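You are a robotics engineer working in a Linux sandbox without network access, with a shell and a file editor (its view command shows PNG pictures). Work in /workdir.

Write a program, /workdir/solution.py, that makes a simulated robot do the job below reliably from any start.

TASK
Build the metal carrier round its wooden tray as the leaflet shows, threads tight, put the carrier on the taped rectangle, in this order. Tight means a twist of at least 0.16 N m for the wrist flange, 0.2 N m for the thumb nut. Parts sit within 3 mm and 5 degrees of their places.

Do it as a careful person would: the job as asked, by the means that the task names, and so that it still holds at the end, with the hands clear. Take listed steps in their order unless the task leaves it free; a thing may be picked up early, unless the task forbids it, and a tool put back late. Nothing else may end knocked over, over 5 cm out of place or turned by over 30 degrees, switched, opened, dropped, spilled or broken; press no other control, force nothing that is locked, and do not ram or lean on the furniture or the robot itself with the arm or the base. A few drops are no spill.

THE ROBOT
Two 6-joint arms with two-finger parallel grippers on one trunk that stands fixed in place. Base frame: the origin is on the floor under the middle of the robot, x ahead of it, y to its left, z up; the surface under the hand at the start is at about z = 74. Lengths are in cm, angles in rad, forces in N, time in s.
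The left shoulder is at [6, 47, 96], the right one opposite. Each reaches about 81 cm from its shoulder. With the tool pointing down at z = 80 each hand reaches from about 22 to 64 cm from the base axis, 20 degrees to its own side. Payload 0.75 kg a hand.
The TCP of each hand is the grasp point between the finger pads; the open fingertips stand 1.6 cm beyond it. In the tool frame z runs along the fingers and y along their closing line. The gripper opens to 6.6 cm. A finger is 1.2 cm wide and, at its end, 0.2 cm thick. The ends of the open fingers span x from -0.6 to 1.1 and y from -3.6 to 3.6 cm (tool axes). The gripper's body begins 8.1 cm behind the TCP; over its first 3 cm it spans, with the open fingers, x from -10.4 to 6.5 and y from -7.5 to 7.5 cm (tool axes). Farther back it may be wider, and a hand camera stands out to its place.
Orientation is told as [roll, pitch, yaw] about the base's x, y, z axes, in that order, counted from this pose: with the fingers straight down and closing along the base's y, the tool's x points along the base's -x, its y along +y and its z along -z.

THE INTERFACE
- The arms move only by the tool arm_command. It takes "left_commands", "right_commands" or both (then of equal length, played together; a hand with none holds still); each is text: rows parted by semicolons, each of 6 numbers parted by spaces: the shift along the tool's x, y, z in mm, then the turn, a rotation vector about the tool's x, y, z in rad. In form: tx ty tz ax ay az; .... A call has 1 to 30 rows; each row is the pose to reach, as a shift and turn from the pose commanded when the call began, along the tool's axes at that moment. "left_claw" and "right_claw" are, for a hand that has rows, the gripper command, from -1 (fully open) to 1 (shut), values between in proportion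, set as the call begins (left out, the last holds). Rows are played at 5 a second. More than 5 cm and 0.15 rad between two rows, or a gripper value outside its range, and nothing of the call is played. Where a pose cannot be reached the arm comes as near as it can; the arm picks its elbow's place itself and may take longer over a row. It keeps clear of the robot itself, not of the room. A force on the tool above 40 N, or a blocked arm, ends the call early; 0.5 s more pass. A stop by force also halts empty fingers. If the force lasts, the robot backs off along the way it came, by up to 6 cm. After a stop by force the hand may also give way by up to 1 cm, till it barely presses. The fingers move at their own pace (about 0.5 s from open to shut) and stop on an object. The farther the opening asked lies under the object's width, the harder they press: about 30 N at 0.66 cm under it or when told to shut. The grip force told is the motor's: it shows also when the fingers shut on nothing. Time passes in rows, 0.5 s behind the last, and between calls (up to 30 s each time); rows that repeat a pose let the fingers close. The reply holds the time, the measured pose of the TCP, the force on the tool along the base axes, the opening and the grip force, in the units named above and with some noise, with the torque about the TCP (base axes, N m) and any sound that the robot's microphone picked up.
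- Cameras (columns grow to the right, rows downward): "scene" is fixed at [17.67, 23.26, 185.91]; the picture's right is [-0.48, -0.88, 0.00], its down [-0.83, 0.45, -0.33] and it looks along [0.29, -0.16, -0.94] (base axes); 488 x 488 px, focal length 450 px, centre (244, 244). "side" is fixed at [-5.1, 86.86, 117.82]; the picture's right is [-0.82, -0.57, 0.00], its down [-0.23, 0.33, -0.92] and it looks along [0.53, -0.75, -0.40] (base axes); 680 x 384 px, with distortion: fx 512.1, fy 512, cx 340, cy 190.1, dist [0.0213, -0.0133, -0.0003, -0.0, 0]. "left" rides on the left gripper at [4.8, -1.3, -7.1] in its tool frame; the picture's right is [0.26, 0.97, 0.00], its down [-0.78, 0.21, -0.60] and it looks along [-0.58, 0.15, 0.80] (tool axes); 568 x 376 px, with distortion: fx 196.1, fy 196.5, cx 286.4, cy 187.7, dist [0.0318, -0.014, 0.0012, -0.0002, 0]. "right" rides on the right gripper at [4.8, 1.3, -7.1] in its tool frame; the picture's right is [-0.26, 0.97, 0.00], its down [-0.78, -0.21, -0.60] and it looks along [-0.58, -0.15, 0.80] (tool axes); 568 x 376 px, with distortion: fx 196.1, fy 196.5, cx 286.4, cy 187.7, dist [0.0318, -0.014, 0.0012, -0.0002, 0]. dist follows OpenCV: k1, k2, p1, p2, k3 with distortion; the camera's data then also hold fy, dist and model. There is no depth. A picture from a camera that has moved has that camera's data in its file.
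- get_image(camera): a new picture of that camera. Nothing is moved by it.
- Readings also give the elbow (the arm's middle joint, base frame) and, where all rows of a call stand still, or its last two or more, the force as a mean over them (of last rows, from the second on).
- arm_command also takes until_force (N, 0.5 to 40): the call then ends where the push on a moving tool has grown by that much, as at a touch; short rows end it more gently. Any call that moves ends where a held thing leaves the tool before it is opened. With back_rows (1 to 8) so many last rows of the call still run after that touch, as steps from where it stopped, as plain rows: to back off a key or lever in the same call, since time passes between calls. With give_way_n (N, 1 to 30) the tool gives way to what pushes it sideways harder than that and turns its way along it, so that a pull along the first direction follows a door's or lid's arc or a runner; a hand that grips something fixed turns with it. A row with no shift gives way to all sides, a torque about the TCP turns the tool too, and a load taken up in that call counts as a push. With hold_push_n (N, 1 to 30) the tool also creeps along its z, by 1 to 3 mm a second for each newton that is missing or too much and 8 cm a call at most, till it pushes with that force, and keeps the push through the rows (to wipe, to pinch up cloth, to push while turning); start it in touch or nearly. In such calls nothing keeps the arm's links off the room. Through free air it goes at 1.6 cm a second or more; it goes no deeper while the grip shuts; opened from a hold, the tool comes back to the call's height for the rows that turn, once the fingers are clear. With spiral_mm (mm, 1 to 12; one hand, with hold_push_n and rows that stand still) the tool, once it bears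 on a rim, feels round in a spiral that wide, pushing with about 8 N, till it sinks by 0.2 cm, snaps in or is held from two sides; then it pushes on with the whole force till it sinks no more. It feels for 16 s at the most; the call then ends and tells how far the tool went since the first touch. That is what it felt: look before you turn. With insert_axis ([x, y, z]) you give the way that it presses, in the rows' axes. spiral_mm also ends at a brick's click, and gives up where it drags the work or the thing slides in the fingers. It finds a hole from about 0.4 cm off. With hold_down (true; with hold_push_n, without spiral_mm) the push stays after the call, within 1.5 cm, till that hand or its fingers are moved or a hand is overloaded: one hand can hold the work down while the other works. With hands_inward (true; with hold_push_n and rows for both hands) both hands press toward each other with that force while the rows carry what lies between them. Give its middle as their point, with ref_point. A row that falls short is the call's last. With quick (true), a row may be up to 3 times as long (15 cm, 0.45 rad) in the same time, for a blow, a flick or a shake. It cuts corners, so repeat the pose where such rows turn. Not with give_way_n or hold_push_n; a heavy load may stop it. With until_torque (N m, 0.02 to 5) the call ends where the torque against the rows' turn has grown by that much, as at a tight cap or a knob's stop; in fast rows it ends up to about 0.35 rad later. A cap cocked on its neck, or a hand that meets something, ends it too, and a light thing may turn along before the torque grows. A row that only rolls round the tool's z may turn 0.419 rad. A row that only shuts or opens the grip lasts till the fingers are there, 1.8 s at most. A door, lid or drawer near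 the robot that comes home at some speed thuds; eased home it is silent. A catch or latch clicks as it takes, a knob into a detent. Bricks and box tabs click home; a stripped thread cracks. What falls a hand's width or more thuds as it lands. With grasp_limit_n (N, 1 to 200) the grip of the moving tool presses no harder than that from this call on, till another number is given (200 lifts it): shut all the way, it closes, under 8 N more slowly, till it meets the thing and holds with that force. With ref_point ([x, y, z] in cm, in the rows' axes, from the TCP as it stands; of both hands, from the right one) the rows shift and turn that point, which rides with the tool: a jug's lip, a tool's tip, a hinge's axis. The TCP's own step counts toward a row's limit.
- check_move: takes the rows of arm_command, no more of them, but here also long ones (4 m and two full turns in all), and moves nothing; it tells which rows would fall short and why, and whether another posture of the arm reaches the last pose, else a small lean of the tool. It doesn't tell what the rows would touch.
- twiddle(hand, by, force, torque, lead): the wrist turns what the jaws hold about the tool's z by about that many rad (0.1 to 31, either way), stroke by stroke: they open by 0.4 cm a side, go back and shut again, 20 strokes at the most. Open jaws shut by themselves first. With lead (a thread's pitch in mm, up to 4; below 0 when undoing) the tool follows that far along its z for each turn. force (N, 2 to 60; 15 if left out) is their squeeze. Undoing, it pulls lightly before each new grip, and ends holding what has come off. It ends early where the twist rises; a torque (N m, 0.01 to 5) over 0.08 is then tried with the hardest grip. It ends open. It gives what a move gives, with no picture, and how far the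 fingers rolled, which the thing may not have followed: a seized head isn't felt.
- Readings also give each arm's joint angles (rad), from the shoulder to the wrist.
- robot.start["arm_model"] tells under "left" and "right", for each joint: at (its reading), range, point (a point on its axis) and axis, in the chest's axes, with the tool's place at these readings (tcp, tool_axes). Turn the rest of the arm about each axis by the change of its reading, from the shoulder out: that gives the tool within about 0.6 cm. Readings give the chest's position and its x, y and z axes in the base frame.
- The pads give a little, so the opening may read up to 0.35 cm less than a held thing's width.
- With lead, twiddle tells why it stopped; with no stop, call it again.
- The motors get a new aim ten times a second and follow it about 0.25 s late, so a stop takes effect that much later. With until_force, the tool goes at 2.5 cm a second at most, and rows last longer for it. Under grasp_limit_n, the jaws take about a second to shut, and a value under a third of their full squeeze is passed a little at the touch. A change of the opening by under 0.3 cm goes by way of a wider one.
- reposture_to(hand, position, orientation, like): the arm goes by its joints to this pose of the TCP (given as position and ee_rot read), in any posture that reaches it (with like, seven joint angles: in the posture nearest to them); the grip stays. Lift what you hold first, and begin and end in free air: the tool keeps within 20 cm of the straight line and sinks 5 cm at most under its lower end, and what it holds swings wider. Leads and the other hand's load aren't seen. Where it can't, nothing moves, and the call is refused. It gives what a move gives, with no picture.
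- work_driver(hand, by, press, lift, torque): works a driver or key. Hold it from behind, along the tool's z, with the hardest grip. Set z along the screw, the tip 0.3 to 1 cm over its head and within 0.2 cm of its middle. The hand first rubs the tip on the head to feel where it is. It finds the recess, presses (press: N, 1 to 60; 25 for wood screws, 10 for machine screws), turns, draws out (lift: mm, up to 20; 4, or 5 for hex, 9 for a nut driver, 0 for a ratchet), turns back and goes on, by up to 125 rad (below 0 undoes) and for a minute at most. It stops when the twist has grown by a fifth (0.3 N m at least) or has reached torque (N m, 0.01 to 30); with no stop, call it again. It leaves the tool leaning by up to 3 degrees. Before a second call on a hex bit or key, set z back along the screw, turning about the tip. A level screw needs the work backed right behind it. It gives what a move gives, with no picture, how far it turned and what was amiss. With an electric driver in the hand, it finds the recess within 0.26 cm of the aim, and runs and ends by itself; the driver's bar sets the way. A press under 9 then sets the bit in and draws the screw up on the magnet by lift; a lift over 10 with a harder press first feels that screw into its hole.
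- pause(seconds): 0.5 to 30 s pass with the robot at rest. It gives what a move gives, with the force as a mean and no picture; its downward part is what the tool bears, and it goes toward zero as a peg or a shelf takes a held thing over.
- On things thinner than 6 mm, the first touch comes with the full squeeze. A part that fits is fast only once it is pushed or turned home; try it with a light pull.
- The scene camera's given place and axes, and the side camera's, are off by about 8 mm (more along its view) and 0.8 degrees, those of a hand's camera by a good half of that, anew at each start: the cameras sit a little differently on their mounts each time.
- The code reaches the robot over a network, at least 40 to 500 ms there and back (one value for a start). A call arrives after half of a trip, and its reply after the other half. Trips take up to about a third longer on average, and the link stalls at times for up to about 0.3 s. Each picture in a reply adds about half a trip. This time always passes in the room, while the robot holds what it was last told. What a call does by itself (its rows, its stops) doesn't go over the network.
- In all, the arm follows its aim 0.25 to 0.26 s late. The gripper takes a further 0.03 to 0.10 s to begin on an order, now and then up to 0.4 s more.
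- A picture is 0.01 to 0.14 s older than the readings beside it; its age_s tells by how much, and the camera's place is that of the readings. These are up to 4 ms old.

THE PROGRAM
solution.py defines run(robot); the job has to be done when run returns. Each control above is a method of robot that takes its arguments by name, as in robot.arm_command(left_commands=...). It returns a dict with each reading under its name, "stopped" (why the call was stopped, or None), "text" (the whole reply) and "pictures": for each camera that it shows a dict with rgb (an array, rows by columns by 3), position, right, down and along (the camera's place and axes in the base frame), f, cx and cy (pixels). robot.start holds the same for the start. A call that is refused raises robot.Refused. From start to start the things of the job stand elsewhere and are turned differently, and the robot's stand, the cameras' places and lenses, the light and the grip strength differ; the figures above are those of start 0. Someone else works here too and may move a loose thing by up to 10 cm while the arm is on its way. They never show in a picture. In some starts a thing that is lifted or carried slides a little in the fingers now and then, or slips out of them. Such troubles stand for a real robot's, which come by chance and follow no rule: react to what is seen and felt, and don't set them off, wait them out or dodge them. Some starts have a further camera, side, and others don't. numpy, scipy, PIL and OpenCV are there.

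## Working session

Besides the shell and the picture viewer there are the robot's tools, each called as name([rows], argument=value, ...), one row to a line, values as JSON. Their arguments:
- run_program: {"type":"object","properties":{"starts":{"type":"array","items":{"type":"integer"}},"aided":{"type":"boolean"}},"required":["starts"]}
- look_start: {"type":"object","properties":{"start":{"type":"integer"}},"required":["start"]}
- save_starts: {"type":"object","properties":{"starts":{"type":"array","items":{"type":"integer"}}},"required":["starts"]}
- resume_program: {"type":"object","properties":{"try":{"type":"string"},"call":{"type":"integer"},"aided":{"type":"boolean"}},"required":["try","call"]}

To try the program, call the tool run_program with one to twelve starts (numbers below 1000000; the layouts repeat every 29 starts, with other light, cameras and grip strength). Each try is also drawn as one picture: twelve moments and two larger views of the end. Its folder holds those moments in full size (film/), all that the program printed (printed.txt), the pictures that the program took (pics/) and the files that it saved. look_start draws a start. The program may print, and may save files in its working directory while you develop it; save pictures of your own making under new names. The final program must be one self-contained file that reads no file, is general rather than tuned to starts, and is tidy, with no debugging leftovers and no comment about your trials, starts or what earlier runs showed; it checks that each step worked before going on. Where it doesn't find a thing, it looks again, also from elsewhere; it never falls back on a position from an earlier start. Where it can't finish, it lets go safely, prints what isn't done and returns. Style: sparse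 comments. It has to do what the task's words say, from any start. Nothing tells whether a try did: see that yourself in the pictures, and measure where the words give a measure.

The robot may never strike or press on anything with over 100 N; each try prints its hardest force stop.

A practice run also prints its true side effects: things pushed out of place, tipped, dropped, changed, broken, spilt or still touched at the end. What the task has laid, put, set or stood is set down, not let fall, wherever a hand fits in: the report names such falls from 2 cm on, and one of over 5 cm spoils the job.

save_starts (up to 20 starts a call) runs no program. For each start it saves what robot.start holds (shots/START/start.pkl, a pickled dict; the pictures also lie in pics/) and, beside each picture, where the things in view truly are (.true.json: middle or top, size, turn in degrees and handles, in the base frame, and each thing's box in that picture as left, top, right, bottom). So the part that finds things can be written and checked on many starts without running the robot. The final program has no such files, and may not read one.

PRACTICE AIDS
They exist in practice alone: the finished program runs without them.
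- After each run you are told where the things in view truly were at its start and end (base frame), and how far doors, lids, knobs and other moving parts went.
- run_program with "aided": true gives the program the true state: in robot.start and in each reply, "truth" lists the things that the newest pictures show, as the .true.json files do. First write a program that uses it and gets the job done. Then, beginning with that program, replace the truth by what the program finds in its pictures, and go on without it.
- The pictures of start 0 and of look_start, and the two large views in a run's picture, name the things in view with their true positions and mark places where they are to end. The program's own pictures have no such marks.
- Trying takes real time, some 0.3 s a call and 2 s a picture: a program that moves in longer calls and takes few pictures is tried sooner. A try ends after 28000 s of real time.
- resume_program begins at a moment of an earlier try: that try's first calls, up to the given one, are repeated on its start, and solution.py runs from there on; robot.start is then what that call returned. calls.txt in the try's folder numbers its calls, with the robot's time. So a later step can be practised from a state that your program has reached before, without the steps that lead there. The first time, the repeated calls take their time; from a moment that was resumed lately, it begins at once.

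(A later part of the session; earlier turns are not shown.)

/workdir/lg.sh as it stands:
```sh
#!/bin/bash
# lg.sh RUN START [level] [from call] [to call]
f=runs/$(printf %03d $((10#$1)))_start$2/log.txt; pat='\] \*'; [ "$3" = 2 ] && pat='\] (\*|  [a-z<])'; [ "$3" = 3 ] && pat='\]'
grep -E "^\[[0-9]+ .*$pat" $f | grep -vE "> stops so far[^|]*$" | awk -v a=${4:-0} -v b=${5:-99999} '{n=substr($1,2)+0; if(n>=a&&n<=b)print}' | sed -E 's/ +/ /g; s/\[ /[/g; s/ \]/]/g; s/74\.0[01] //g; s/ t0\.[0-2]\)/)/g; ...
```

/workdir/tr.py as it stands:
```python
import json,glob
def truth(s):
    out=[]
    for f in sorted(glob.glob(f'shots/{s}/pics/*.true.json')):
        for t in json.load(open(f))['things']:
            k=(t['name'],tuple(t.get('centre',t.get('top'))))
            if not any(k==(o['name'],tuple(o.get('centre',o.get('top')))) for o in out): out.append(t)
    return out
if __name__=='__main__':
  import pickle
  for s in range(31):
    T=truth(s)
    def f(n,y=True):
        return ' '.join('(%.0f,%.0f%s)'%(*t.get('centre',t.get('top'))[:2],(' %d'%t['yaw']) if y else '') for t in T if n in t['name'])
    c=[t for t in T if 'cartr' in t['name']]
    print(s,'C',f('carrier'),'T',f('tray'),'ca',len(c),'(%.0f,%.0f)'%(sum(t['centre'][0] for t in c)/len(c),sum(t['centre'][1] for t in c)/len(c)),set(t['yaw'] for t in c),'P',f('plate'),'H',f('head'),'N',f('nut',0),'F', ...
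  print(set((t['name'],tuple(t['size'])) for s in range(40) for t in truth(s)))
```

```bash
cd /workdir && W=200 ./lg.sh 11 33 2 500 600 | head -70
```

```text
[500 904s p7] sight nut [-0.10 -0.05 0.60|-0.1 -0.4 -0.0] w2.49 F[7. -3. 5.] T[-9.69 -0.04 17.5] y-168 t0
[504 908s p8] * installed nut [-0.07 -0.04 0.63|-0.1 -0.4 -0.0] T[-9.69 -0.04 17.5] y-168 t0
[511 918s p9] * shut [-0.04 -0.00 0.59|0.0 -0.0 0.0] w2.51 F[-3. 1. 0.] M [-0.13, -0.12, 0.06] spun -2.74 ff 11.4 T[-9.79 -0.05 17.6] y-168 t0
[512 922s p9] * rolled True [-0.04 -0.00 0.59|0.0 -0.0 0.0] w2.51 F[0. 1. 0.] M [0.11, 0.13, -0.01] spun 2.90 ff 11.3 T[-9.79 -0.05 17.5] y-131 t0
[518 931s p10] * shut [-0.01 0.04 0.62|-0.0 -0.0 -0.0] w2.52 F[-4. 3. 0.] M [-0.18, -0.07, 0.01] spun -2.81 ff 11.2 T[-9.69 -0.04 17.5] y-131 t0
[519 936s p10] * rolled True [-0.01 0.04 0.62|-0.0 -0.0 -0.0] w2.51 F[6. -2. 0.] M [0.15, 0.29, 0.03] spun 2.89 ff 11.2 T[-9.69 -0.04 17.4] y-96 t0
[526 947s p11] * shut [-0.02 0.03 0.52|0.0 -0.0 0.0] w2.52 F[1. 1. -1.] M [0.15, 0.09, -0.05] spun -2.79 ff 11.6 T[-9.7 0.06 17.4] y-96 t0
[527 952s p11] * rolled True [-0.02 0.03 0.52|0.0 -0.0 0.0] w2.46 F[3. -1. 1.] M [0.16, 0.12, 0.02] spun 2.90 ff 9.9 T[-9.69 -0.04 17.3] y-55 t0
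[533 961s p12] * shut [-0.04 0.01 0.42|0.0 -0.0 0.0] w2.42 F[-1. 2. 0.] M [-0.17, -0.12, 0.04] spun -2.80 ff 11.8 T[-9.69 -0.04 17.3] y-55 t0
[534 966s p12] * rolled True [-0.04 0.01 0.42|0.0 -0.0 0.0] w2.42 F[-2. 3. -0.] M [-0.08, -0.24, 0.06] spun 2.89 ff 12.0 T[-9.69 -0.04 17.2] y-20 t0
[538 973s p13] * shut [-0.04 0.03 0.33|0.0 -0.0 0.0] w2.48 F[8. -3. 1.] M [0.21, 0.32, 0.0] spun -2.80 ff 10.8 T[-9.69 -0.04 17.2] y-20 t0
[539 979s p13] * rolled True [-0.04 0.03 0.33|0.0 -0.0 0.0] w2.47 F[1. 2. -1.] M [-0.2, -0.15, 0.1] spun 2.89 ff 11.1 T[-9.69 -0.04 17.1] y12 t0
[545 988s p14] * shut [-0.03 0.04 0.24|-0.0 0.0 0.0] w2.52 F[0. 0. 0.] M [-0.11, -0.08, 0.04] spun -2.80 ff 11.4 T[-9.69 -0.04 17.1] y12 t0
[546 994s p14] * rolled True [-0.03 0.04 0.24|-0.0 0.0 0.0] w2.52 F[-2. 1. 0.] M [0.0, -0.13, 0.0] spun 2.89 ff 11.3 T[-9.69 -0.04 17.] y46 t0
[550 1001s p15] * shut [-0.02 0.04 0.18|-0.0 0.0 0.0] w2.54 F[10. -4. 4.] M [0.24, 0.3, -0.01] spun -2.80 ff 11.6 T[-9.69 -0.04 17.] y46 t0
[551 1008s p15] <arm_command> stopped in row 17 (left hand): the torque grew by the amount asked; the commanded pose is now the measured one
[551 1008s p15] * rolled False [-0.02 0.04 0.18|-0.0 0.0 0.0] w2.46 F[0. 0. -2.] M [-0.16, -0.03, -0.05] spun 2.89 ff 11.7 T[-9.69 -0.04 16.9] y98 t0
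[552 1009s p15] * rest [-0.02 0.04 0.18|-0.0 0.0 0.0] w2.46 F[1. 0. -8.] M [-0.17, -0.09, -0.03] spun 2.88 ff 11.8 T[-9.69 -0.04 16.9] y99 t0
[562 1022s p16] * shut [0.00 0.04 0.07|-0.0 0.0 0.0] w2.50 F[-7. 3. -3.] M [-0.18, -0.18, 0.07] spun -2.81 ff 10.9 T[-9.69 -0.04 16.9] y99 t0
[563 1025s p16] <arm_command> stopped in row 10 (left hand): the held thing left the tool; the commanded pose is now the measured one
[563 1025s p16] * rolled False [0.00 0.04 0.07|-0.0 0.0 0.0] w0.00 F[-1. 0. 1.] M [-0.05, 0.03, 0.02] spun 0.01 ff 2.8 T[-9.69 0.13 16.9] y44 t0
[564 1026s p16] * rest [0.00 0.04 0.07|-0.0 0.0 0.0] w0.00 F[2. -0. -3.] M [0.01, 0.2, 0.0] spun 0.01 ff 18.6 T[-9.69 0.13 16.9] y44 t0
[565 1028s p16] * hard [0.00 0.04 0.07|-0.0 0.0 0.0] w0.00 F[1. 1. -5.] M [-0.07, 0.06, 0.01] spun 0.01 ff 18.3 T[-9.69 0.13 16.9] y44 t0
[566 1029s p16] * more 0 [0.00 0.04 0.07|-0.0 0.0 0.0] w0.00 F[2. 0. -4.] M [0.02, 0.23, 0.05] spun 0.01 ff 18.8 T[-9.69 0.13 16.9] y44 t0
[567 1031s p16] * more 1 [0.00 0.04 0.07|-0.0 0.0 0.0] w0.00 F[2. -0. -4.] M [-0.12, -0.12, 0.05] spun 0.03 ff 19.2 T[-9.69 0.13 16.9] y44 t0
[568 1033s p16] * more 2 [0.00 0.04 0.07|-0.0 0.0 0.0] w0.00 F[6. -2. -2.] M [-0.11, 0.03, 0.04] spun 0.05 ff 18.8 T[-9.69 0.13 16.9] y44 t0
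[569 1035s p16] * more 3 [0.00 0.04 0.07|-0.0 0.0 0.0] w0.00 F[4. -2. -2.] M [-0.07, 0.04, 0.06] spun 0.05 ff 18.9 T[-9.69 0.13 16.9] y44 t0
[570 1036s p16] * more 4 [0.00 0.04 0.07|-0.0 0.0 0.0] w0.00 F[3. -2. -3.] M [-0.09, 0.06, 0.08] spun 0.08 ff 18.7 T[-9.69 0.13 16.9] y44 t0
[571 1038s p16] * more 5 [0.00 0.04 0.07|-0.0 0.0 0.0] w0.00 F[4. -2. -2.] M [-0.07, 0.04, 0.09] spun 0.09 ff 18.6 T[-9.69 0.13 16.9] y44 t0
[572 1040s p16] * more 6 [0.00 0.04 0.07|-0.0 0.0 0.0] w0.00 F[5. -4. -2.] M [0.13, 0.06, 0.01] spun 0.11 ff 18.8 T[-9.69 0.13 16.9] y44 t0
[573 1042s p16] * more 7 [0.00 0.04 0.07|-0.0 0.0 0.0] w0.00 F[0. -0. -4.] M [-0.12, -0.04, 0.07] spun 0.12 ff 19.5 T[-9.69 0.13 16.9] y44 t0
[574 1043s p16] * more 8 [0.00 0.04 0.07|-0.0 0.0 0.0] w0.00 F[2. -2. -3.] M [0.17, 0.17, 0.0] spun 0.14 ff 18.9 T[-9.69 0.13 16.9] y44 t0
[575 1045s p16] * more 9 [0.00 0.04 0.07|-0.0 0.0 0.0] w0.00 F[1. -0. -2.] M [-0.01, 0.2, 0.09] spun 0.15 ff 18.6 T[-9.69 0.13 16.9] y44 t0
[576 1047s p16] * more 10 [0.00 0.04 0.07|-0.0 0.0 0.0] w0.00 F[5. -4. 0.] M [0.23, 0.26, -0.02] spun 0.17 ff 18.6 T[-9.69 0.13 16.9] y44 t0
[577 1049s p16] * more 11 [0.00 0.04 0.07|-0.0 0.0 0.0] w0.00 F[1. 0. -2.] M [-0.05, 0.17, 0.07] spun 0.17 ff 19.0 T[-9.69 0.13 16.9] y44 t0
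[578 1050s p16] * rest [0.00 0.04 0.07|-0.0 0.0 0.0] w0.00 F[2. -0. -4.] M [-0.02, 0.21, -0.02] spun 0.17 ff 18.8 T[-9.69 0.13 16.9] y44 t0
[582 1054s p17] * done [-0.01 0.04 0.06|-0.0 0.0 0.0] w3.32 F[1. 1. -8.] M [-0.07, -0.33, -0.07] spun 0.17 ff 0.0 T[-9.69 0.13 16.9] y44 t0
[582 1054s p17] * take right nut (46.64 -21.85 y-0.0) lean0 skew0 cost0.0
[595 1075s p19] taken w2.44 F[3. 2. -7.] inhand [0.02 -0.02 0.17] T[41.69 12.24 4.8] y89 t0
```

```bash
cd /workdir && W=200 ./lg.sh 11 33 2 860 1000 | grep -v sight | head -70; cat ed.py; sed -n 1,60p ba.py
```

```text
[864 1496s p56] * shut [-0.07 0.00 0.17|0.0 -0.0 0.0] w3.94 F[-2. 1. 0.] M [-0.16, -0.2, -0.03] spun -2.79 ff 11.7 T[0.03 0.01 20.8] y64 t0
[865 1502s p56] * rolled True [-0.07 0.00 0.17|0.0 -0.0 0.0] w3.94 F[7. -4. 0.] M [0.25, 0.24, 0.07] spun 2.88 ff 11.0 T[0.01 0.01 20.7] y100 t0
[875 1515s p57] * shut [-0.06 -0.02 0.04|0.0 -0.0 0.0] w3.92 F[4. -4. 0.] M [0.3, -0.09, -0.01] spun -2.81 ff 11.5 T[0.01 0.01 20.7] y100 t0
[876 1518s p57] <arm_command> stopped in row 7 (left hand): the torque grew by the amount asked; the commanded pose is now the measured one
[876 1518s p57] * rolled False [-0.06 -0.02 0.04|0.0 -0.0 0.0] w3.92 F[-5. 6. 1.] M [-0.13, -0.08, -0.28] spun -0.45 ff 11.7 T[0.01 0.01 20.6] y-34 t0
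[877 1520s p57] * rest [-0.06 -0.02 0.04|0.0 -0.0 0.0] w3.92 F[-2. 1. -5.] M [-0.04, -0.34, -0.18] spun -0.46 ff 11.7 T[0.01 0.01 20.6] y-34 t0
[878 1521s p57] * hard [-0.06 -0.02 0.04|0.0 -0.0 0.0] w3.90 F[1. -1. -7.] M [0.01, -0.23, -0.18] spun -0.46 ff 23.7 T[0.01 0.01 20.6] y-34 t0
[879 1523s p57] * more 0 [-0.06 -0.02 0.04|0.0 -0.0 0.0] w3.90 F[8. -7. -0.] M [0.29, 0.31, -0.13] spun -0.46 ff 23.8 T[0.01 0.01 20.6] y-34 t0
[880 1524s p57] * more 1 [-0.06 -0.02 0.04|0.0 -0.0 0.0] w3.90 F[2. -1. -8.] M [0.01, -0.27, 0.12] spun -0.45 ff 23.5 T[0.01 0.01 20.6] y-34 t0
[881 1526s p57] * more 2 [-0.06 -0.02 0.04|0.0 -0.0 0.0] w3.90 F[-3. 1. -7.] M [-0.02, -0.3, 0.26] spun -0.44 ff 23.3 T[0.01 0.01 20.6] y-35 t0
[882 1528s p57] * more 3 [-0.06 -0.02 0.04|0.0 -0.0 0.0] w3.90 F[7. -6. 0.] M [0.36, 0.3, 0.26] spun -0.44 ff 23.4 T[0.01 0.01 20.6] y-35 t0
[883 1530s p57] * more 4 [-0.06 -0.02 0.04|0.0 -0.0 0.0] w3.90 F[7. -4. 0.] M [0.25, 0.3, 0.28] spun -0.42 ff 23.4 T[0.01 0.01 20.6] y-36 t0
[884 1531s p57] * more 5 [-0.06 -0.02 0.04|0.0 -0.0 0.0] w3.90 F[8. -6. 0.] M [0.31, 0.33, 0.3] spun -0.41 ff 23.5 T[0.01 0.01 20.6] y-36 t0
[885 1533s p57] * more 6 [-0.06 -0.02 0.04|0.0 -0.0 0.0] w3.90 F[-8. 4. -12.] M [-0.08, -0.35, 0.25] spun -0.39 ff 23.6 T[-0.09 -0.01 20.6] y-38 t0
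[886 1535s p57] * more 7 [-0.06 -0.02 0.04|0.0 -0.0 0.0] w3.90 F[2. -3. -3.] M [0.2, 0.31, 0.34] spun -0.37 ff 23.0 T[-0.09 -0.01 20.6] y-38 t0
[887 1536s p57] * rest [-0.06 -0.02 0.04|0.0 -0.0 0.0] w3.90 F[-1. -0. -3.] M [0.03, -0.09, -0.24] spun -0.37 ff 23.5 T[-0.09 -0.01 20.6] y-38 t0
[891 1541s p58] * done [-0.02 0.06 -0.02|-0.0 -0.0 -0.0] w5.20 F[-1. 1. -8.] M [-0.28, -0.26, -0.02] spun -0.41 ff 0.0 T[-0.09 -0.01 20.6] y-38 t0
[891 1541s p58] * STEP 9 the couplers
[891 1541s p58] * take left coupler (60.76 27.60 y0.1) lean0 skew0 cost4.2
[905 1561s p60] taken w1.47 F[4. -2. -6.] inhand [-0.02 -0.02 -0.07] T[-9.56 17.27 6.] y-132 t1
[909 1570s p62] aligned [0.15 0.07 2.12|0.3 0.0 -0.0]
[914 1576s p62] dipped [-0.06 0.10 0.82|-0.1 0.3 0.0] w1.47 F[-0. -0. 5.] T[-5.54 0.13 21.] y75 t1
[915 1578s p62] lower True calls 1 [-0.05 0.04 0.08|-0.1 -0.1 -0.0] w1.46 F[10. -6. 3.] T[-5.53 0.03 20.3] y74 t1
[917 1579s p63] <arm_command> heard: snap
[917 1579s p63] * pushed 5 [-0.05 0.03 -0.04|0.5 0.1 -0.0] w1.46 F[-0. 1. 13.] M [0.13, 0.27, -0.05] spun 0.02 ff 23.7 T[-5.53 0.03 20.1] y75 t0
[918 1580s p63] * pushed 10 [-0.07 0.02 -0.37|0.1 0.2 0.0] w1.44 F[6. -2. 17.] M [0.05, 0.36, -0.12] spun 0.02 ff 24.1 T[-5.53 0.03 20.1] y80 t0
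[919 1581s p63] * pushed 15 [-0.07 0.05 -0.45|0.1 0.2 0.0] w1.44 F[4. -2. 27.] M [0.09, 0.37, -0.04] spun 0.01 ff 24.4 T[-5.53 0.03 20.1] y82 t0
[920 1582s p63] <arm_command> heard: pop | stops so far: 1, the hardest at 40 N | stopped in row 2 (left hand): the force on the tool passed its limit at 40 N (the readings are from after the stop); t
[920 1582s p63] * pushed 20 [-0.04 0.03 -0.46|0.1 0.1 0.0] w1.44 F[-2. 0. 3.] M [-0.06, -0.22, 0.0] spun 0.02 ff 24.5 T[-5.53 0.03 20.1] y83 t0
[921 1583s p63] * pushed 26 [-0.08 0.05 -0.46|0.1 0.1 0.0] w1.43 F[-7. 1. 30.] M [-0.07, 0.06, 0.07] spun 0.02 ff 23.7 T[-5.53 0.03 20.1] y83 t0
[922 1585s p63] * rest [-0.05 0.08 -0.30|0.1 0.1 0.0] w1.43 F[-5. 4. -8.] M [-0.15, -0.28, 0.02] spun 0.02 ff 24.1 T[-5.54 0.13 20.3] y83 t0
[923 1586s p63] * pulled [-0.02 0.15 1.09|1.8 -0.5 -0.0] w1.43 F[3. -1. -4.] M [0.04, 0.21, 0.06] spun 0.02 ff 24.5 T[-5.54 0.13 21.7] y83 t2
[927 1591s p64] * installed coupler [-0.05 -0.14 0.81|1.8 -0.5 0.0] T[-5.53 0.03 20.3] y89 t0
[927 1591s p64] * take right coupler (62.44 -16.00 y-0.0) lean-30 skew0 cost0.9
[940 1614s p66] taken w1.36 F[7. 4. -6.] inhand [0.04 -0.03 -0.14] T[33.56 24.68 6.] y-5 t0
[948 1627s p68] * set_down coupler (35.50 4.50 y60.0) -> (35.87 4.30 73.93 y59.7)
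[948 1627s p68] * take left coupler (35.87 4.30 73.93 y59.7) lean0 skew0 cost0.0
[966 1658s p71] taken w1.42 F[-1. 2. -7.] inhand [-0.01 -0.01 0.08] T[16.92 -4.77 5.8] y47 t1
[970 1665s p73] aligned [0.10 0.09 2.12|1.2 0.0 -0.0]
[975 1671s p73] dipped [-0.03 0.07 0.93|0.1 0.1 -0.0] w1.42 F[-12. 9. 1.] T[5.53 0.18 21.2] y55 t2
[976 1673s p73] lower True calls 1 [-0.08 -0.00 0.37|-0.0 0.2 0.0] w1.42 F[2. -1. 7.] T[5.45 0.07 20.6] y55 t2
[978 1674s p74] <arm_command> heard: snap | stops so far: 1, the hardest at 40 N
[978 1674s p74] * pushed 5 [-0.12 -0.10 -0.06|0.0 0.1 -0.0] w1.42 F[7. -6. 15.] M [0.2, 0.26, -0.01] spun 1.96 ff 23.9 T[5.46 -0.03 20.2] y55 t0
[979 1675s p74] * pushed 10 [-0.13 -0.11 -0.40|0.1 0.0 -0.0] w1.42 F[10. -9. 18.] M [0.2, -0.05, 0.01] spun 1.96 ff 23.8 T[5.46 -0.03 20.2] y54 t0
[980 1676s p74] * pushed 15 [-0.09 -0.10 -0.85|-0.0 0.1 0.0] w1.47 F[9. -8. 25.] M [0.24, -0.06, -0.01] spun 1.96 ff 24.0 T[5.46 -0.03 20.1] y54 t0
[981 1677s p74] * pushed 20 [-0.10 -0.07 -0.87|0.1 0.0 -0.0] w1.47 F[4. -4. 35.] M [0.14, -0.24, 0.05] spun 1.96 ff 24.1 T[5.46 -0.03 20.1] y54 t0
[982 1678s p74] <arm_command> stops so far: 2, the hardest at 40 N | stopped in row 2 (left hand): the force on the tool passed its limit at 40 N (the readings are from after the stop); the commanded 
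[982 1678s p74] * pushed 26 [-0.06 -0.10 -0.85|0.1 -0.0 -0.0] w1.47 F[-7. 5. -2.] M [-0.12, -0.32, 0.06] spun 1.96 ff 23.9 T[5.46 -0.03 20.1] y54 t0
[983 1679s p74] * rest [-0.05 -0.12 -0.83|0.1 0.1 -0.0] w1.46 F[-6. 6. -12.] M [-0.3, -0.17, 0.08] spun 1.96 ff 23.9 T[5.46 -0.03 20.2] y54 t0
[984 1681s p74] * pulled [-0.07 -0.13 -0.82|0.1 0.2 -0.0] w1.46 F[12. -10. -13.] M [0.13, 0.3, 0.01] spun 1.95 ff 24.3 T[5.46 -0.03 20.2] y54 t0
[988 1686s p75] * TROUBLE the coupler does not sit right install<persist
[988 1686s p75] * take left coupler (41.83 14.88 92.05 y-97.7 t1.0) lean0 skew0 cost0.1
def sub(f,a,b,n=1):
    f='/workdir/'+f; s=open(f).read(); assert a in s,(f,a); assert n==0 or s.count(a)==1,('many',f,a); open(f,'w').write(s.replace(a,b))
def between(f,a,b,new):
    f='/workdir/'+f; s=open(f).read(); i=s.index(a); j=s.index(b,i+1) if b else len(s); open(f,'w').write(s[:i]+new+s[j:])
from dev import *
import inspect
from scipy.spatial import cKDTree
MAKE=dict(leaflet=leaflet_shape,rectangle=tape_shape,carrier=carrier_shape,tray=tray_shape,pad=pad_shape,rack=rack_shape,head=head_shape,flange=flange_shape,nut=nut_shape,coupler=coupler_shape,cartridge=cartridge_shape,plate=plate_shape)
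_S={}
def SH(n):
    if n not in _S: _S[n]=MAKE[n]()
    return _S[n]
def loadrun(r):
    d=pickle.load(open(f'/workdir/runs/{r}/data.pkl','rb')); d['run']=r
    return d
def view_of(d,i):
    p=dict(d['pics'][i]); p['rgb']=cv2.imdecode(p['rgb'],1); v=View(p); v.p=p; v.i=i; v.run=d['run']
    x=d['x'][p['cam']] if 0 else p['x']
    m=Pose(*p['mount']).nudged(x[6:])
    v.mount=m
    v.cam=m if p['cam']=='scene' else chain(p['cam'],p['q']+x[:6])[0]@m
    v.fing=[] if p['cam']=='scene' else [(finger_shape(round(p['width'],1)),m.inv,0.12)]
    return v
def others_of(v,skip,rel=None):
    out=list(v.fing)
    fix=Pose() if rel is None else rel@(v.cam.inv@Pose(*v.p['state'][skip][1])).inv
    for j,(n,T) in enumerate(v.p['state']):
        if T is not None and j!=skip and len(SH(n).solids) and norm(T[0]-v.cam.p)<50: out.append((SH(n),fix@v.cam.inv@Pose(*T),0.06))
    return out
def collect(runs,name,far=28,part=.3):
    out=[]
    for r in runs:
        d=loadrun(r)
        for i,p in enumerate(d['pics']):
            fs={f['i']:f for f in p['fits'] if p['state'][f['i']][0]==name and f['part']>part and f['share']>.5 and norm(f['rel'][0])<far}
            if fs and p['cam']!='scene':
                v=view_of(d,i)
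                for f in fs.values():
                    rel=Pose(*f['rel']); out.append([v,rel,others_of(v,f['i'],rel)])
    return out
def dims(make): return {k:p.default for k,p in inspect.signature(make).parameters.items()}
def bundle(items,make,free=None,D=None,sig=(2,1.5,1,1,1),sd=0.3,px=2.5,prior=(.15,.15,.15,.006),fixed=(),zprior=.08):
    D0={**dims(make),**(D or {})}; D=dict(D0); free=[k for k in (free or D) if k not in fixed]; n=len(free); r0=[it[1] for it in items]
    for s in sig:
        sh=make(**D); shs=[make(**{**D,k:D[k]+1e-3}) for k in free]
        H=np.zeros((n+6*len(items),)*2); b=np.zeros(len(H)); rms=[]
        for i,(v,rel,oth) in enumerate(items):
            E=visible(v,sh,rel,oth,px); sl=slice(n+6*i,n+6*i+6)
            R=both(rel.R); pr=R@np.diag([1/.5**2,1/.5**2,1/zprior**2,1/prior[3]**2,1/prior[3]**2,1/.03**2])@R.T
            H[sl,sl]+=pr; b[sl]-=pr@rel.minus(r0[i])
            if len(E)<5: continue
            r,w,J,share=matches(v,E,rel,s); w=w/s**2*.5
            eye=rel.inv.p
            step=round(0.1*1.5**round(np.log(max(px*max(norm(rel.p),9)/v.f[0],0.1)/0.1)/np.log(1.5)),3)
            A=np.zeros((len(E),n+6)); A[:,n:]=J
            for j,s2 in enumerate(shs):
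                E2=s2.edges(eye,step); dd,ix=cKDTree(np.c_[E2[:,:3],E2[:,3:6]*.02]).query(np.c_[E[:,:3],E[:,3:6]*.02])
                d=(E2[ix,:3]-E[:,:3])/1e-3; d[dd>0.005]=0
                A[:,j]=np.sum(J[:,:3]*(d@rel.R.T),1)
            at=np.r_[np.arange(n),n+6*i+np.arange(6)]
            H[np.ix_(at,at)]+=A.T@(A*w[:,None]); b[at]+=A.T@(w*r); rms.append((np.sqrt(w@r**2/w.sum()),share))
        for j,k in enumerate(free): H[j,j]+=1/sd**2; b[j]+=(D0[k]-D[k])/sd**2
        x=np.linalg.solve(H,b)
        for j,k in enumerate(free): D[k]+=x[j]
```

```bash
cd /workdir && grep -H "left the tool" runs/*/log.txt | cut -c1-150; grep -H "TROUBLE" runs/009*/log.txt runs/008*/log.txt | cut -c1-150 | awk -F: '{c[$1]++; if(c[$1]<=3)print}'; W=170 ./lg.sh 11 33 1 682 790 | grep -E "rolled|shut" | head -24; cat runs/011_start33/printed.txt | tail -5; ls runs/011_start33
```

```text
runs/008_start12/log.txt:[277 608s p77]   <arm_command> stopped in row 11 (left hand): the held thing left the tool; the commanded pose is now the mea
runs/009_start10/log.txt:[405 792s p114]   <arm_command> stopped in row 11 (left hand): the held thing left the tool; the commanded pose is now the me
runs/009_start23/log.txt:[73 139s p30]   <arm_command> stopped in row 9 (left hand): the held thing left the tool; the commanded pose is now the measu
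runs/011_start33/log.txt:[563 1025s p16]   <arm_command> stopped in row 10 (left hand): the held thing left the tool; the commanded pose is now the me
runs/011_start33/log.txt:[742 1302s p39]   <arm_command> stopped in row 9 (left hand): the held thing left the tool; the commanded pose is now the mea
runs/009_start1/log.txt:[368 797s p108] * TROUBLE the plate does not go into its place lay<install<persist
runs/009_start1/log.txt:[502 1060s p150] * TROUBLE the plate does not go into its place lay<install<persist
runs/009_start1/log.txt:[590 1225s p186] * TROUBLE the plate does not go into its place lay<install<persist
runs/009_start10/log.txt:[397 778s p113] * TROUBLE the cartridge does not sit right install<persist
runs/009_start10/log.txt:[405 792s p114] * TROUBLE the cartridge has slipped out check_hold<take<fetch<install<persist
runs/009_start10/log.txt:    say('* TROUBLE',trouble,'<'.join(x.name for x in tb[::-1] if x.name not in('_','<lambda>'))[:90]); snap(B); return f(B,tr
runs/009_start14/log.txt:[334 606s p93] * TROUBLE the carrier is not where it should be measure<sight<align<lay<install<persist
runs/009_start14/log.txt:[340 622s p95] * TROUBLE the carrier is not where it should be measure<sight<align<lay<install<persist
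runs/009_start14/log.txt:[345 633s p97] * TROUBLE the carrier is not where it should be measure<sight<align<lay<install<persist
runs/009_start23/log.txt:[73 139s p30] * TROUBLE the tray has slipped out check_hold<go<travel<bring<install<persist
runs/009_start23/log.txt:[112 197s p42] * TROUBLE the tray does not sit right install<persist
runs/009_start23/log.txt:[290 486s p87] * TROUBLE the cartridge does not sit right install<persist
runs/009_start3/log.txt:[343 587s p101] * TROUBLE the carrier is not where it should be measure<sight<align<lay<install<persist
runs/009_start3/log.txt:[348 596s p103] * TROUBLE the carrier is not where it should be measure<sight<align<lay<install<persist
runs/009_start3/log.txt:[353 606s p105] * TROUBLE the carrier is not where it should be measure<sight<align<lay<install<persist
runs/009_start33/log.txt:[350 627s p91] * TROUBLE the head does not go into its place lay<install<persist
runs/009_start33/log.txt:[418 767s p97] * TROUBLE the head does not go into its place lay<install<persist
runs/009_start33/log.txt:[494 1043s p116] * TROUBLE the nut is not where it should be measure<install<persist
runs/009_start37/log.txt:[216 476s p68] * TROUBLE the fingers miss the cartridge grasp<take<fetch<install<persist
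runs/009_start37/log.txt:[229 496s p69] * TROUBLE the fingers miss the cartridge grasp<take<fetch<install<persist
runs/009_start37/log.txt:[340 722s p102] * TROUBLE the plate does not go into its place lay<install<persist
runs/008_start0/log.txt:[340 659s p95] * TROUBLE the plate is not where it should be measure<sight<align<lay<install<persist
runs/008_start0/log.txt:[343 662s p96] * TROUBLE the plate is not where it should be measure<sight<align<lay<install<persist
runs/008_start0/log.txt:[345 664s p97] * TROUBLE the plate is not where it should be measure<sight<align<lay<install<persist
runs/008_start12/log.txt:[64 173s p23] * TROUBLE the carrier is not where it should be measure<sight<lay<install<persist
runs/008_start12/log.txt:[146 340s p45] * TROUBLE the left arm has no free way go<travel<bring<install<persist
runs/008_start12/log.txt:[146 340s p45] * TROUBLE the left arm has no free way go<travel<bring<install<persist
runs/008_start4/log.txt:[52 124s p21] * TROUBLE the carrier is not where it should be measure<sight<align<lay<install<persist
runs/008_start4/log.txt:[58 135s p24] * TROUBLE the carrier is not where it should be measure<sight<align<lay<install<persist
runs/008_start4/log.txt:[62 143s p26] * TROUBLE the carrier is not where it should be measure<sight<align<lay<install<persist
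runs/008_start8/log.txt:[89 190s p36] * TROUBLE the fingers miss the tray grasp<take<fetch<install<persist
runs/008_start8/log.txt:[101 208s p38] * TROUBLE the left arm has no free way go<travel<bring<install<persist
runs/008_start8/log.txt:[119 283s p42] * TROUBLE the carrier is not where it should be measure<sight<align<lay<install<persist
[688 1198s p33] * shut [0.09 0.01 0.33|-0.0 0.0 0.0] w2.49 F[10. -9. 4.] M [0.21, 0.35, -0.02] spun -2.77 ff 11.1 T[9.73 -0. 17.5] y168 t0
[689 1204s p33] * rolled True [0.09 0.01 0.33|-0.0 0.0 0.0] w2.47 F[2. -3. -0.] M [0.23, 0.27, 0.02] spun 2.90 ff 11.1 T[9.65 -0.12 17.4] y-158 t0
[699 1218s p34] * shut [0.12 0.03 0.24|0.0 0.0 -0.0] w2.47 F[7. -6. 1.] M [0.23, 0.29, -0.01] spun -2.80 ff 11.6 T[9.65 -0.12 17.4] y-159 t0
[700 1224s p34] * rolled True [0.12 0.03 0.24|0.0 0.0 -0.0] w2.46 F[2. -2. 1.] M [0.14, 0.29, 0.08] spun 2.89 ff 11.2 T[9.74 -0.1 17.3] y-127 t0
[706 1233s p35] * shut [0.07 0.02 0.14|0.0 -0.0 0.0] w2.52 F[0. 0. -1.] M [0.13, 0.17, 0.02] spun -2.79 ff 11.0 T[9.74 -0.1 17.3] y-127 t0
[707 1238s p35] * rolled True [0.07 0.02 0.14|0.0 -0.0 0.0] w2.52 F[0. -0. 0.] M [0.13, 0.27, 0.12] spun 2.89 ff 11.0 T[9.74 -0.1 17.3] y-93 t0
[717 1251s p36] * shut [0.05 0.00 0.07|0.0 -0.0 0.0] w2.55 F[3. -2. 0.] M [0.17, 0.33, -0.04] spun -2.81 ff 11.2 T[9.75 -0.03 17.2] y-92 t0
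[718 1258s p36] * rolled True [0.05 0.00 0.07|0.0 -0.0 0.0] w2.46 F[-5. 5. 0.] M [-0.16, -0.29, 0.0] spun 2.90 ff 11.3 T[9.73 0.07 17.2] y-41 t0
[724 1268s p37] * shut [0.04 -0.01 0.03|0.0 -0.0 0.0] w2.48 F[6. -6. 0.] M [0.26, 0.27, -0.01] spun -2.78 ff 11.1 T[9.73 0.07 17.2] y-43 t0
[725 1272s p37] * rolled True [0.04 -0.01 0.03|0.0 -0.0 0.0] w2.49 F[-2. 1. -1.] M [-0.05, 0.22, 0.09] spun 2.89 ff 11.0 T[9.63 0.05 17.1] y-8 t0
[734 1284s p38] * shut [0.04 0.00 -0.00|0.0 -0.0 0.0] w2.48 F[0. -1. -0.] M [-0.02, -0.2, -0.02] spun -2.80 ff 11.2 T[9.75 -0.03 17.1] y-8 t0
[735 1290s p38] * rolled True [0.04 0.00 -0.00|0.0 -0.0 0.0] w2.50 F[0. 0. -0.] M [0.01, -0.16, 0.19] spun 2.89 ff 11.7 T[9.75 -0.03 17.] y29 t0
[741 1299s p39] * shut [0.03 -0.02 -0.07|0.0 -0.0 0.0] w2.53 F[6. -4. 2.] M [0.19, 0.4, 0.01] spun -2.81 ff 11.5 T[9.75 -0.03 17.] y29 t0
[742 1302s p39] * rolled False [0.03 -0.02 -0.07|0.0 -0.0 0.0] w0.01 F[-5. 6. -3.] M [-0.2, -0.28, -0.06] spun 0.17 ff 18.5 T[9.69 -0.08 17.] y9 t0
[1077 1821s p98] real 1669 cpu 35
calls.txt
data.pkl
film
film.png
log.txt
pics
printed.txt
snap0475.pkl
snap0484.pkl
snap0504.pkl
snap0582.pkl
snap0682.pkl
snap0761.pkl
snap0828.pkl
snap0891.pkl
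snap0916.pkl
snap0977.pkl
snap0988.pkl
snap1012.pkl
snap1023.pkl
snap1077.pkl
solution.py
```

```bash
cd /workdir && cat dry.py; cat dev.py | head -40; cat lay.py | head -50
```

```text
# kinematic dry run of the planners on the true layouts
from dev import *
import lay,ba,traceback
from lay import layout,panel,put,uv
def dry(s,verbose=False,jitter=0,seed=0):
    st=start(s); L=layout(s); log_=[]; rs=np.random.default_rng(seed)
    class R: start=st; Refused=ValueError
    B=Job(R()); rect=L['rectangle'][0]; x,y=rect.p[:2]
    B.table=vec((x-15.3,y-31),(x+55.5,y-31),(x+55.5,y+97),(x-15.3,y+97))
    cnt={}
    for t in B.things:
        if t.name in L:
            T=L[t.name][cnt.get(t.name,0)]; cnt[t.name]=cnt.get(t.name,0)+1
            if t.name=='pad' and T.R[1,0]>0: T=T@Pose(R=Rz(PI))
            t.stand(T)
    B.leaflet.stand(flat(x+36,y+30,0))
    if jitter:
        t=B.loose()[rs.integers(6)]; sp=B.free_spots(t); d=norm(sp.p-t.pose.p,axis=1); sp=sp[(d<10)&(d>4)]
        if len(sp.p): t.stand(sp[rs.integers(len(sp.p))])
    stat=dict(rows=0,maxs=0)
    for a in B.arms:
        a.cov=a.cov*1e-3
        a.learn=lambda:None
        def play(aims,opening=None,a=a,**o):
            stat['rows']+=len(aims.p)+2.5; a.aim=aims[-1]
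            if opening is not None: a.width=opening if opening>0 else a.pending
            return True
        def follow(legs,step=3.2,free=True,a=a,f=a.follow,**o):
            assert all(np.isfinite(l).all() for l in legs); f(legs,step,False); a.q=legs[-1][-1]; stat['maxs']=max(stat['maxs'],stretch(a.name,chain(a.name,np.vstack(legs))[0]).max()); return True
        a.play=play; a.follow=follow
    def come_to(arm,thing,grip,f=B.come_to):
        arm.pending=grip.width; R=grip.held.R
        log_.append('%s:%s%s%s'%(arm.name[0].upper(),thing.name[:4],'/%d'%round(np.degrees(np.arcsin(R[2,0]))) if abs(R[2,0])>.01 else '','s%d'%round(np.degrees(grip.skew))+('e%.0f'%abs(grip.pose(grip.pad)[1])) if grip.skew and thing.name!='carrier' else '')+'(%.0f)'%grip.cost); f(arm,thing,grip)
    B.come_to=come_to; B.picture=lambda e:None; B.spot=B.measure=lambda *a,**k:True; B.review=lambda:None; B.confirm=lambda t:True
    B.screw_on=B.click_on=B.lay; B.prepare=lambda:None
    shots=[]; trails=[]
    def snap(n):
        im=panel(rect,[(t.name,t.pose) for t in B.placed()],'%d %s'%(s,n))
        for T in trails: put(im,*T,col=(0,0,255),fill=False)
        trails.clear(); shots.append(im)
    def sd(arm,target,f=B.set_down): trails.append((B.holding(arm).name,target)); f(arm,target)
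    B.set_down=sd
    def rec(tr): log_.append('!'+str(tr)); raise tr
    B.recover=rec
    t0=time.process_time()
    try:
        for n,f in B.steps():
            f(); log_.append('|')
            if n=='room for building': log_.append('S2(%.0f,%.0f,%.0f)'%(*B.carrier.pose.p[:2],np.degrees(B.carrier.pose.yaw)))
            if n in('room for building','the couplers'): snap(n)
    except Exception as e:
        log_.append('FAIL '+n+' '+repr(e)); snap('fail')
        if not isinstance(e,Trouble) or verbose: traceback.print_exc()
    print(s,'cpu %.0f t %.0f maxs %.1f'%(time.process_time()-t0,stat['rows']*.2,stat['maxs']),' '.join(log_).replace('| |','|'),flush=True)
    return shots,B
if __name__=='__main__':
    from multiprocessing import Pool
    S=[int(a) for a in sys.argv[1:]] or range(29)
    def one(s): return dry(s,len(S)==1)[0]
    with Pool(2) as P: out=P.map(one,S,1)
    mont([i for o in out for i in (o+o)[:2]],4 if len(S)<15 else 6,'v/a.png',1 if len(S)<15 else .8)
import pickle,json,sys,glob,time
for _f in sorted(glob.glob('/workdir/src/[a-k]_*.py')): exec(compile(open(_f).read(),_f,'exec'))
from mont import mont,lab
np.set_printoptions(precision=3,suppress=True,linewidth=200)
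def draw(view,items,s=3,crop=None,others=(),col=(0,0,255),gam=1):
    im=cv2.resize(view.rgb[:,:,::-1],None,fx=s,fy=s,interpolation=cv2.INTER_CUBIC); allv=[np.zeros((0,2))]
    if gam!=1: im=(255*(im/255.)**gam).astype(np.uint8)
    for sh,rel in items:
        E=visible(view,sh,rel,[(a,b,-0.02) for a,b in items if b is not rel]+list(others),px=3)
        uv=(view.project(rel(E[:,:3]))+.5)*s-.5; allv.append(uv)
        for u in uv: cv2.circle(im,(int(u[0]*8),int(u[1]*8)),5,col,-1,cv2.LINE_AA,3)
    if isinstance(crop,str):
        uv=np.vstack(allv); a=np.maximum(uv.min(0)-10*s,0).astype(int); b=(uv.max(0)+10*s).astype(int); im=im[a[1]:b[1],a[0]:b[0]]
    elif crop: im=im[crop[1]*s:crop[3]*s,crop[0]*s:crop[2]*s]
    return np.ascontiguousarray(im)
def rectify(view,rel,xr,yr,z,ppc=40,axes=(0,1,2),grid=True):
    xs=np.arange(xr[0],xr[1],1/ppc); ys=np.arange(yr[1],yr[0],-1/ppc)
    P=np.zeros((len(ys),len(xs),3)); P[...,axes[0]]=xs; P[...,axes[1]]=ys[:,None]; P[...,axes[2]]=z
    uv=view.project(P@rel.R.T+rel.p).astype(np.float32)
    im=cv2.remap(np.ascontiguousarray(view.rgb[:,:,::-1]),uv[...,0],uv[...,1],cv2.INTER_CUBIC)
    if grid:
      for x in range(int(np.ceil(xr[0])),int(xr[1])+1):
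        u=int(round((x-xr[0])*ppc)); cv2.putText(im,str(x),(u-6,12),0,.4,(0,255,255),1)
        for y in range(int(np.ceil(yr[0])),int(yr[1])+1):
            v=int(round((yr[1]-y)*ppc)); cv2.drawMarker(im,(u,v),(255,0,255),0,5)
      for y in range(int(np.ceil(yr[0])),int(yr[1])+1): cv2.putText(im,str(y),(0,int((yr[1]-y)*ppc)+4),0,.4,(0,255,255),1)
    return im
def tpose(t):
    T=flat(*t.get('centre',t.get('top'))[:2],np.radians(t['yaw']))
    return T@Pose((0,.7,0)) if t['name']=='carrier' else T
def start(s): return pickle.load(open(f'/workdir/shots/{s}/start.pkl','rb'))
from dev import *
from tr import truth
import ba
def layout(s):
    """true poses by name"""
    T=truth(s); L={}
    def g(n): return [t for t in T if n in t['name']]
    L['carrier']=[tpose(t) for t in g('carrier')]; L['tray']=[tpose(t) for t in g('tray')]; L['head']=[tpose(t) for t in g('head')]
    L['nut']=[tpose(t) for t in g('nut')]; L['flange']=[tpose(t) for t in g('flange')]; L['coupler']=[tpose(t) for t in g('coupler')]
    L['rectangle']=[tpose(t) for t in g('rectangle')]
    c=np.array([t['centre'] for t in g('cartridge')]); 
    if len(c)==5:
        d=c[-1]-c[0]; L['pad']=[flat(*c.mean(0)[:2],np.arctan2(d[1],d[0])+PI/2)]
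    p=g('plate')
    if len(p)==2: L['rack']=[flat(*np.mean([t['centre'] for t in p],0)[:2],np.radians(p[0]['yaw']))]
    return L
COL=dict(carrier=(160,160,160),tray=(60,140,200),head=(0,0,0),nut=(0,160,255),flange=(200,0,200),coupler=(255,0,0),pad=(70,70,70),rack=(30,80,120))
K=2.6
def uv(p): return np.stack([(72-p[...,1])*K,(92-p[...,0])*K],-1)
def panel(rect,items,label=''):
    im=np.full((int(90*K),int(150*K),3),255,np.uint8)
    if rect is not None:
        x,y=rect.p[:2]; cv2.fillPoly(im,[uv(vec((x-15.5,y-31),(x+55.5,y-31),(x+55.5,y+97),(x-15.5,y+97))).astype(np.int32)],(215,240,215))
        cv2.polylines(im,[uv(rect(oblong(16.5,12.5,0))).astype(np.int32)],True,(0,200,220),2)
    for s in SHOULDER.values():
        for r in (52,68): cv2.circle(im,tuple(uv(s).astype(int)),int(r*K),(150,150,255) if r==52 else (220,200,200),1,cv2.LINE_AA)
    for n,T in items: put(im,n,T)
    cv2.putText(im,str(label),(3,16),0,.55,(0,0,0),1,cv2.LINE_AA)
    return im
def put(im,n,T,col=None,fill=True):
    if n not in COL: return
    for m,h in ba.SH(n).boxes:
        q=(uv(T(m+oblong(h[0],h[1],0)))*8).astype(np.int32)
        cv2.fillPoly(im,[q],col or COL[n],cv2.LINE_AA,3) if fill else cv2.polylines(im,[q],True,col or COL[n],1,cv2.LINE_AA,3)
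    if n=='carrier': cv2.circle(im,tuple(uv(T(vec(0,-10,0))).astype(int)),3,(0,0,255),-1)
if __name__=='__main__':
    ims=[]
    for s in range(29):
        L=layout(s); ims.append(panel(L['rectangle'][0] if L['rectangle'] else None,[(n,T) for n in L for T in L[n]],s))
    mont(ims,4)
```

```bash
cd /workdir && W=200 ./lg.sh 8 12 2 268 290 | head -12; echo; W=200 ./lg.sh 9 10 2 380 410 | head -24; echo;  W=200 ./lg.sh 9 23 2 60 135 | head -40
```

```text
[270 595s p76] * TROUBLE the cartridge does not sit right install<persist
[270 595s p76] * take left cartridge (37.33 15.50 75.79 y80.0 t0.5) lean0 skew0 cost0.0
[277 608s p77] <arm_command> stopped in row 11 (left hand): the held thing left the tool; the commanded pose is now the measured one
[277 608s p77] * TROUBLE the cartridge has slipped out check_hold<take<fetch<install<persist

[385 759s p109] taken w1.83 F[-0. 1. -9.] inhand [-0.14 -0.01 0.05] T[23.9 9.17 4.4] y-57 t91
[387 765s p110] sight cartridge [0.01 -0.09 3.20|-0.0 -1.1 -0.4] w1.83 F[-10. 12. -0.] T[-0.02 3.3 4.9] y88 t89
[389 768s p111] sight cartridge [-0.11 -0.03 2.19|0.0 -0.8 0.1] w1.83 F[1. -4. 4.] T[-0.02 3.3 3.9] y92 t91
[389 768s p111] aligned [-0.11 -0.03 2.19|0.0 -0.8 0.1]
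[392 773s p111] lower True calls 3 [0.01 0.03 -0.08|0.0 -0.1 -0.0] w1.83 F[2. -2. 8.]
[393 773s p112] sight cartridge [-0.29 -0.11 0.05|-0.0 -1.1 -0.0] w1.83 F[2. -2. 8.] T[0.03 3.21 1.7] y93 t91
[397 778s p113] * TROUBLE the cartridge does not sit right install<persist
[398 780s p113] * take left cartridge (35.86 15.79 75.96 y56.8 t1.5) lean-15 skew0 cost0.2
[405 792s p114] <arm_command> stopped in row 11 (left hand): the held thing left the tool; the commanded pose is now the measured one
[405 792s p114] * TROUBLE the cartridge has slipped out check_hold<take<fetch<install<persist

[64 121s p28] * STEP 1 room for the tray
[64 121s p28] * STEP 2 the tray
[64 121s p28] * take left tray (37.59 18.49 y99.7) lean15 skew0 cost0.2
[72 135s p30] taken w0.33 F[-0. 0. -9.] inhand [-0.10 -0.00 0.15|-0.1 -1.2 -0.2] T[-24.93 -7.77 3.8] y10 t1
[73 139s p30] <arm_command> stopped in row 9 (left hand): the held thing left the tool; the commanded pose is now the measured one
[73 139s p30] * TROUBLE the tray has slipped out check_hold<go<travel<bring<install<persist
[78 144s p32] * take left tray (39.31 17.68 y105.2) lean15 skew0 cost0.5
[88 157s p34] taken w0.32 F[1. -0. -9.] inhand [-0.12 -0.00 0.13|-0.1 -0.5 -0.3] T[-24.1 -6.08 3.8] y15 t1
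[94 175s p36] sight tray [-0.15 -0.20 3.16|-0.6 0.0 -0.0] w0.32 F[1. -1. 3.] T[-0.29 -0.19 4.6] y-180 t1
[97 176s p38] sight tray [0.12 0.11 2.48|-0.2 0.2 0.0] w0.32 F[-11. 18. 2.] T[0.01 0.1 4.] y-180 t0
[101 184s p38] aligned [-0.03 -0.03 2.60|-0.1 0.2 0.1]
[105 192s p38] lower True calls 4 [-0.01 -0.01 -0.04|0.0 0.0 -0.1] w0.32 F[-8. 13. 5.]
[107 192s p40] sight tray [0.16 0.01 0.03|0.1 0.1 -0.1] w0.32 F[-8. 13. 5.] T[0.01 -0. 1.5] y-180 t0
[112 197s p42] * TROUBLE the tray does not sit right install<persist
[112 197s p42] * take left tray (46.19 -6.77 74.58 y-89.1) lean30 skew0 cost0.8
[121 212s p44] taken w0.33 F[2. -1. -10.] inhand [-0.25 0.03 0.29|-0.6 -0.5 -0.6] T[0.11 -0. 4.1] y-180 t1
[126 217s p46] sight tray [-0.18 -0.10 3.31|-0.3 -0.5 0.1] w0.33 F[11. -16. -8.] T[-0.29 -0.09 4.8] y-180 t1
[129 220s p48] sight tray [0.05 0.13 2.56|0.1 0.0 0.2] w0.33 F[-4. 8. 3.] T[-0.09 0.1 4.1] y-180 t0
```

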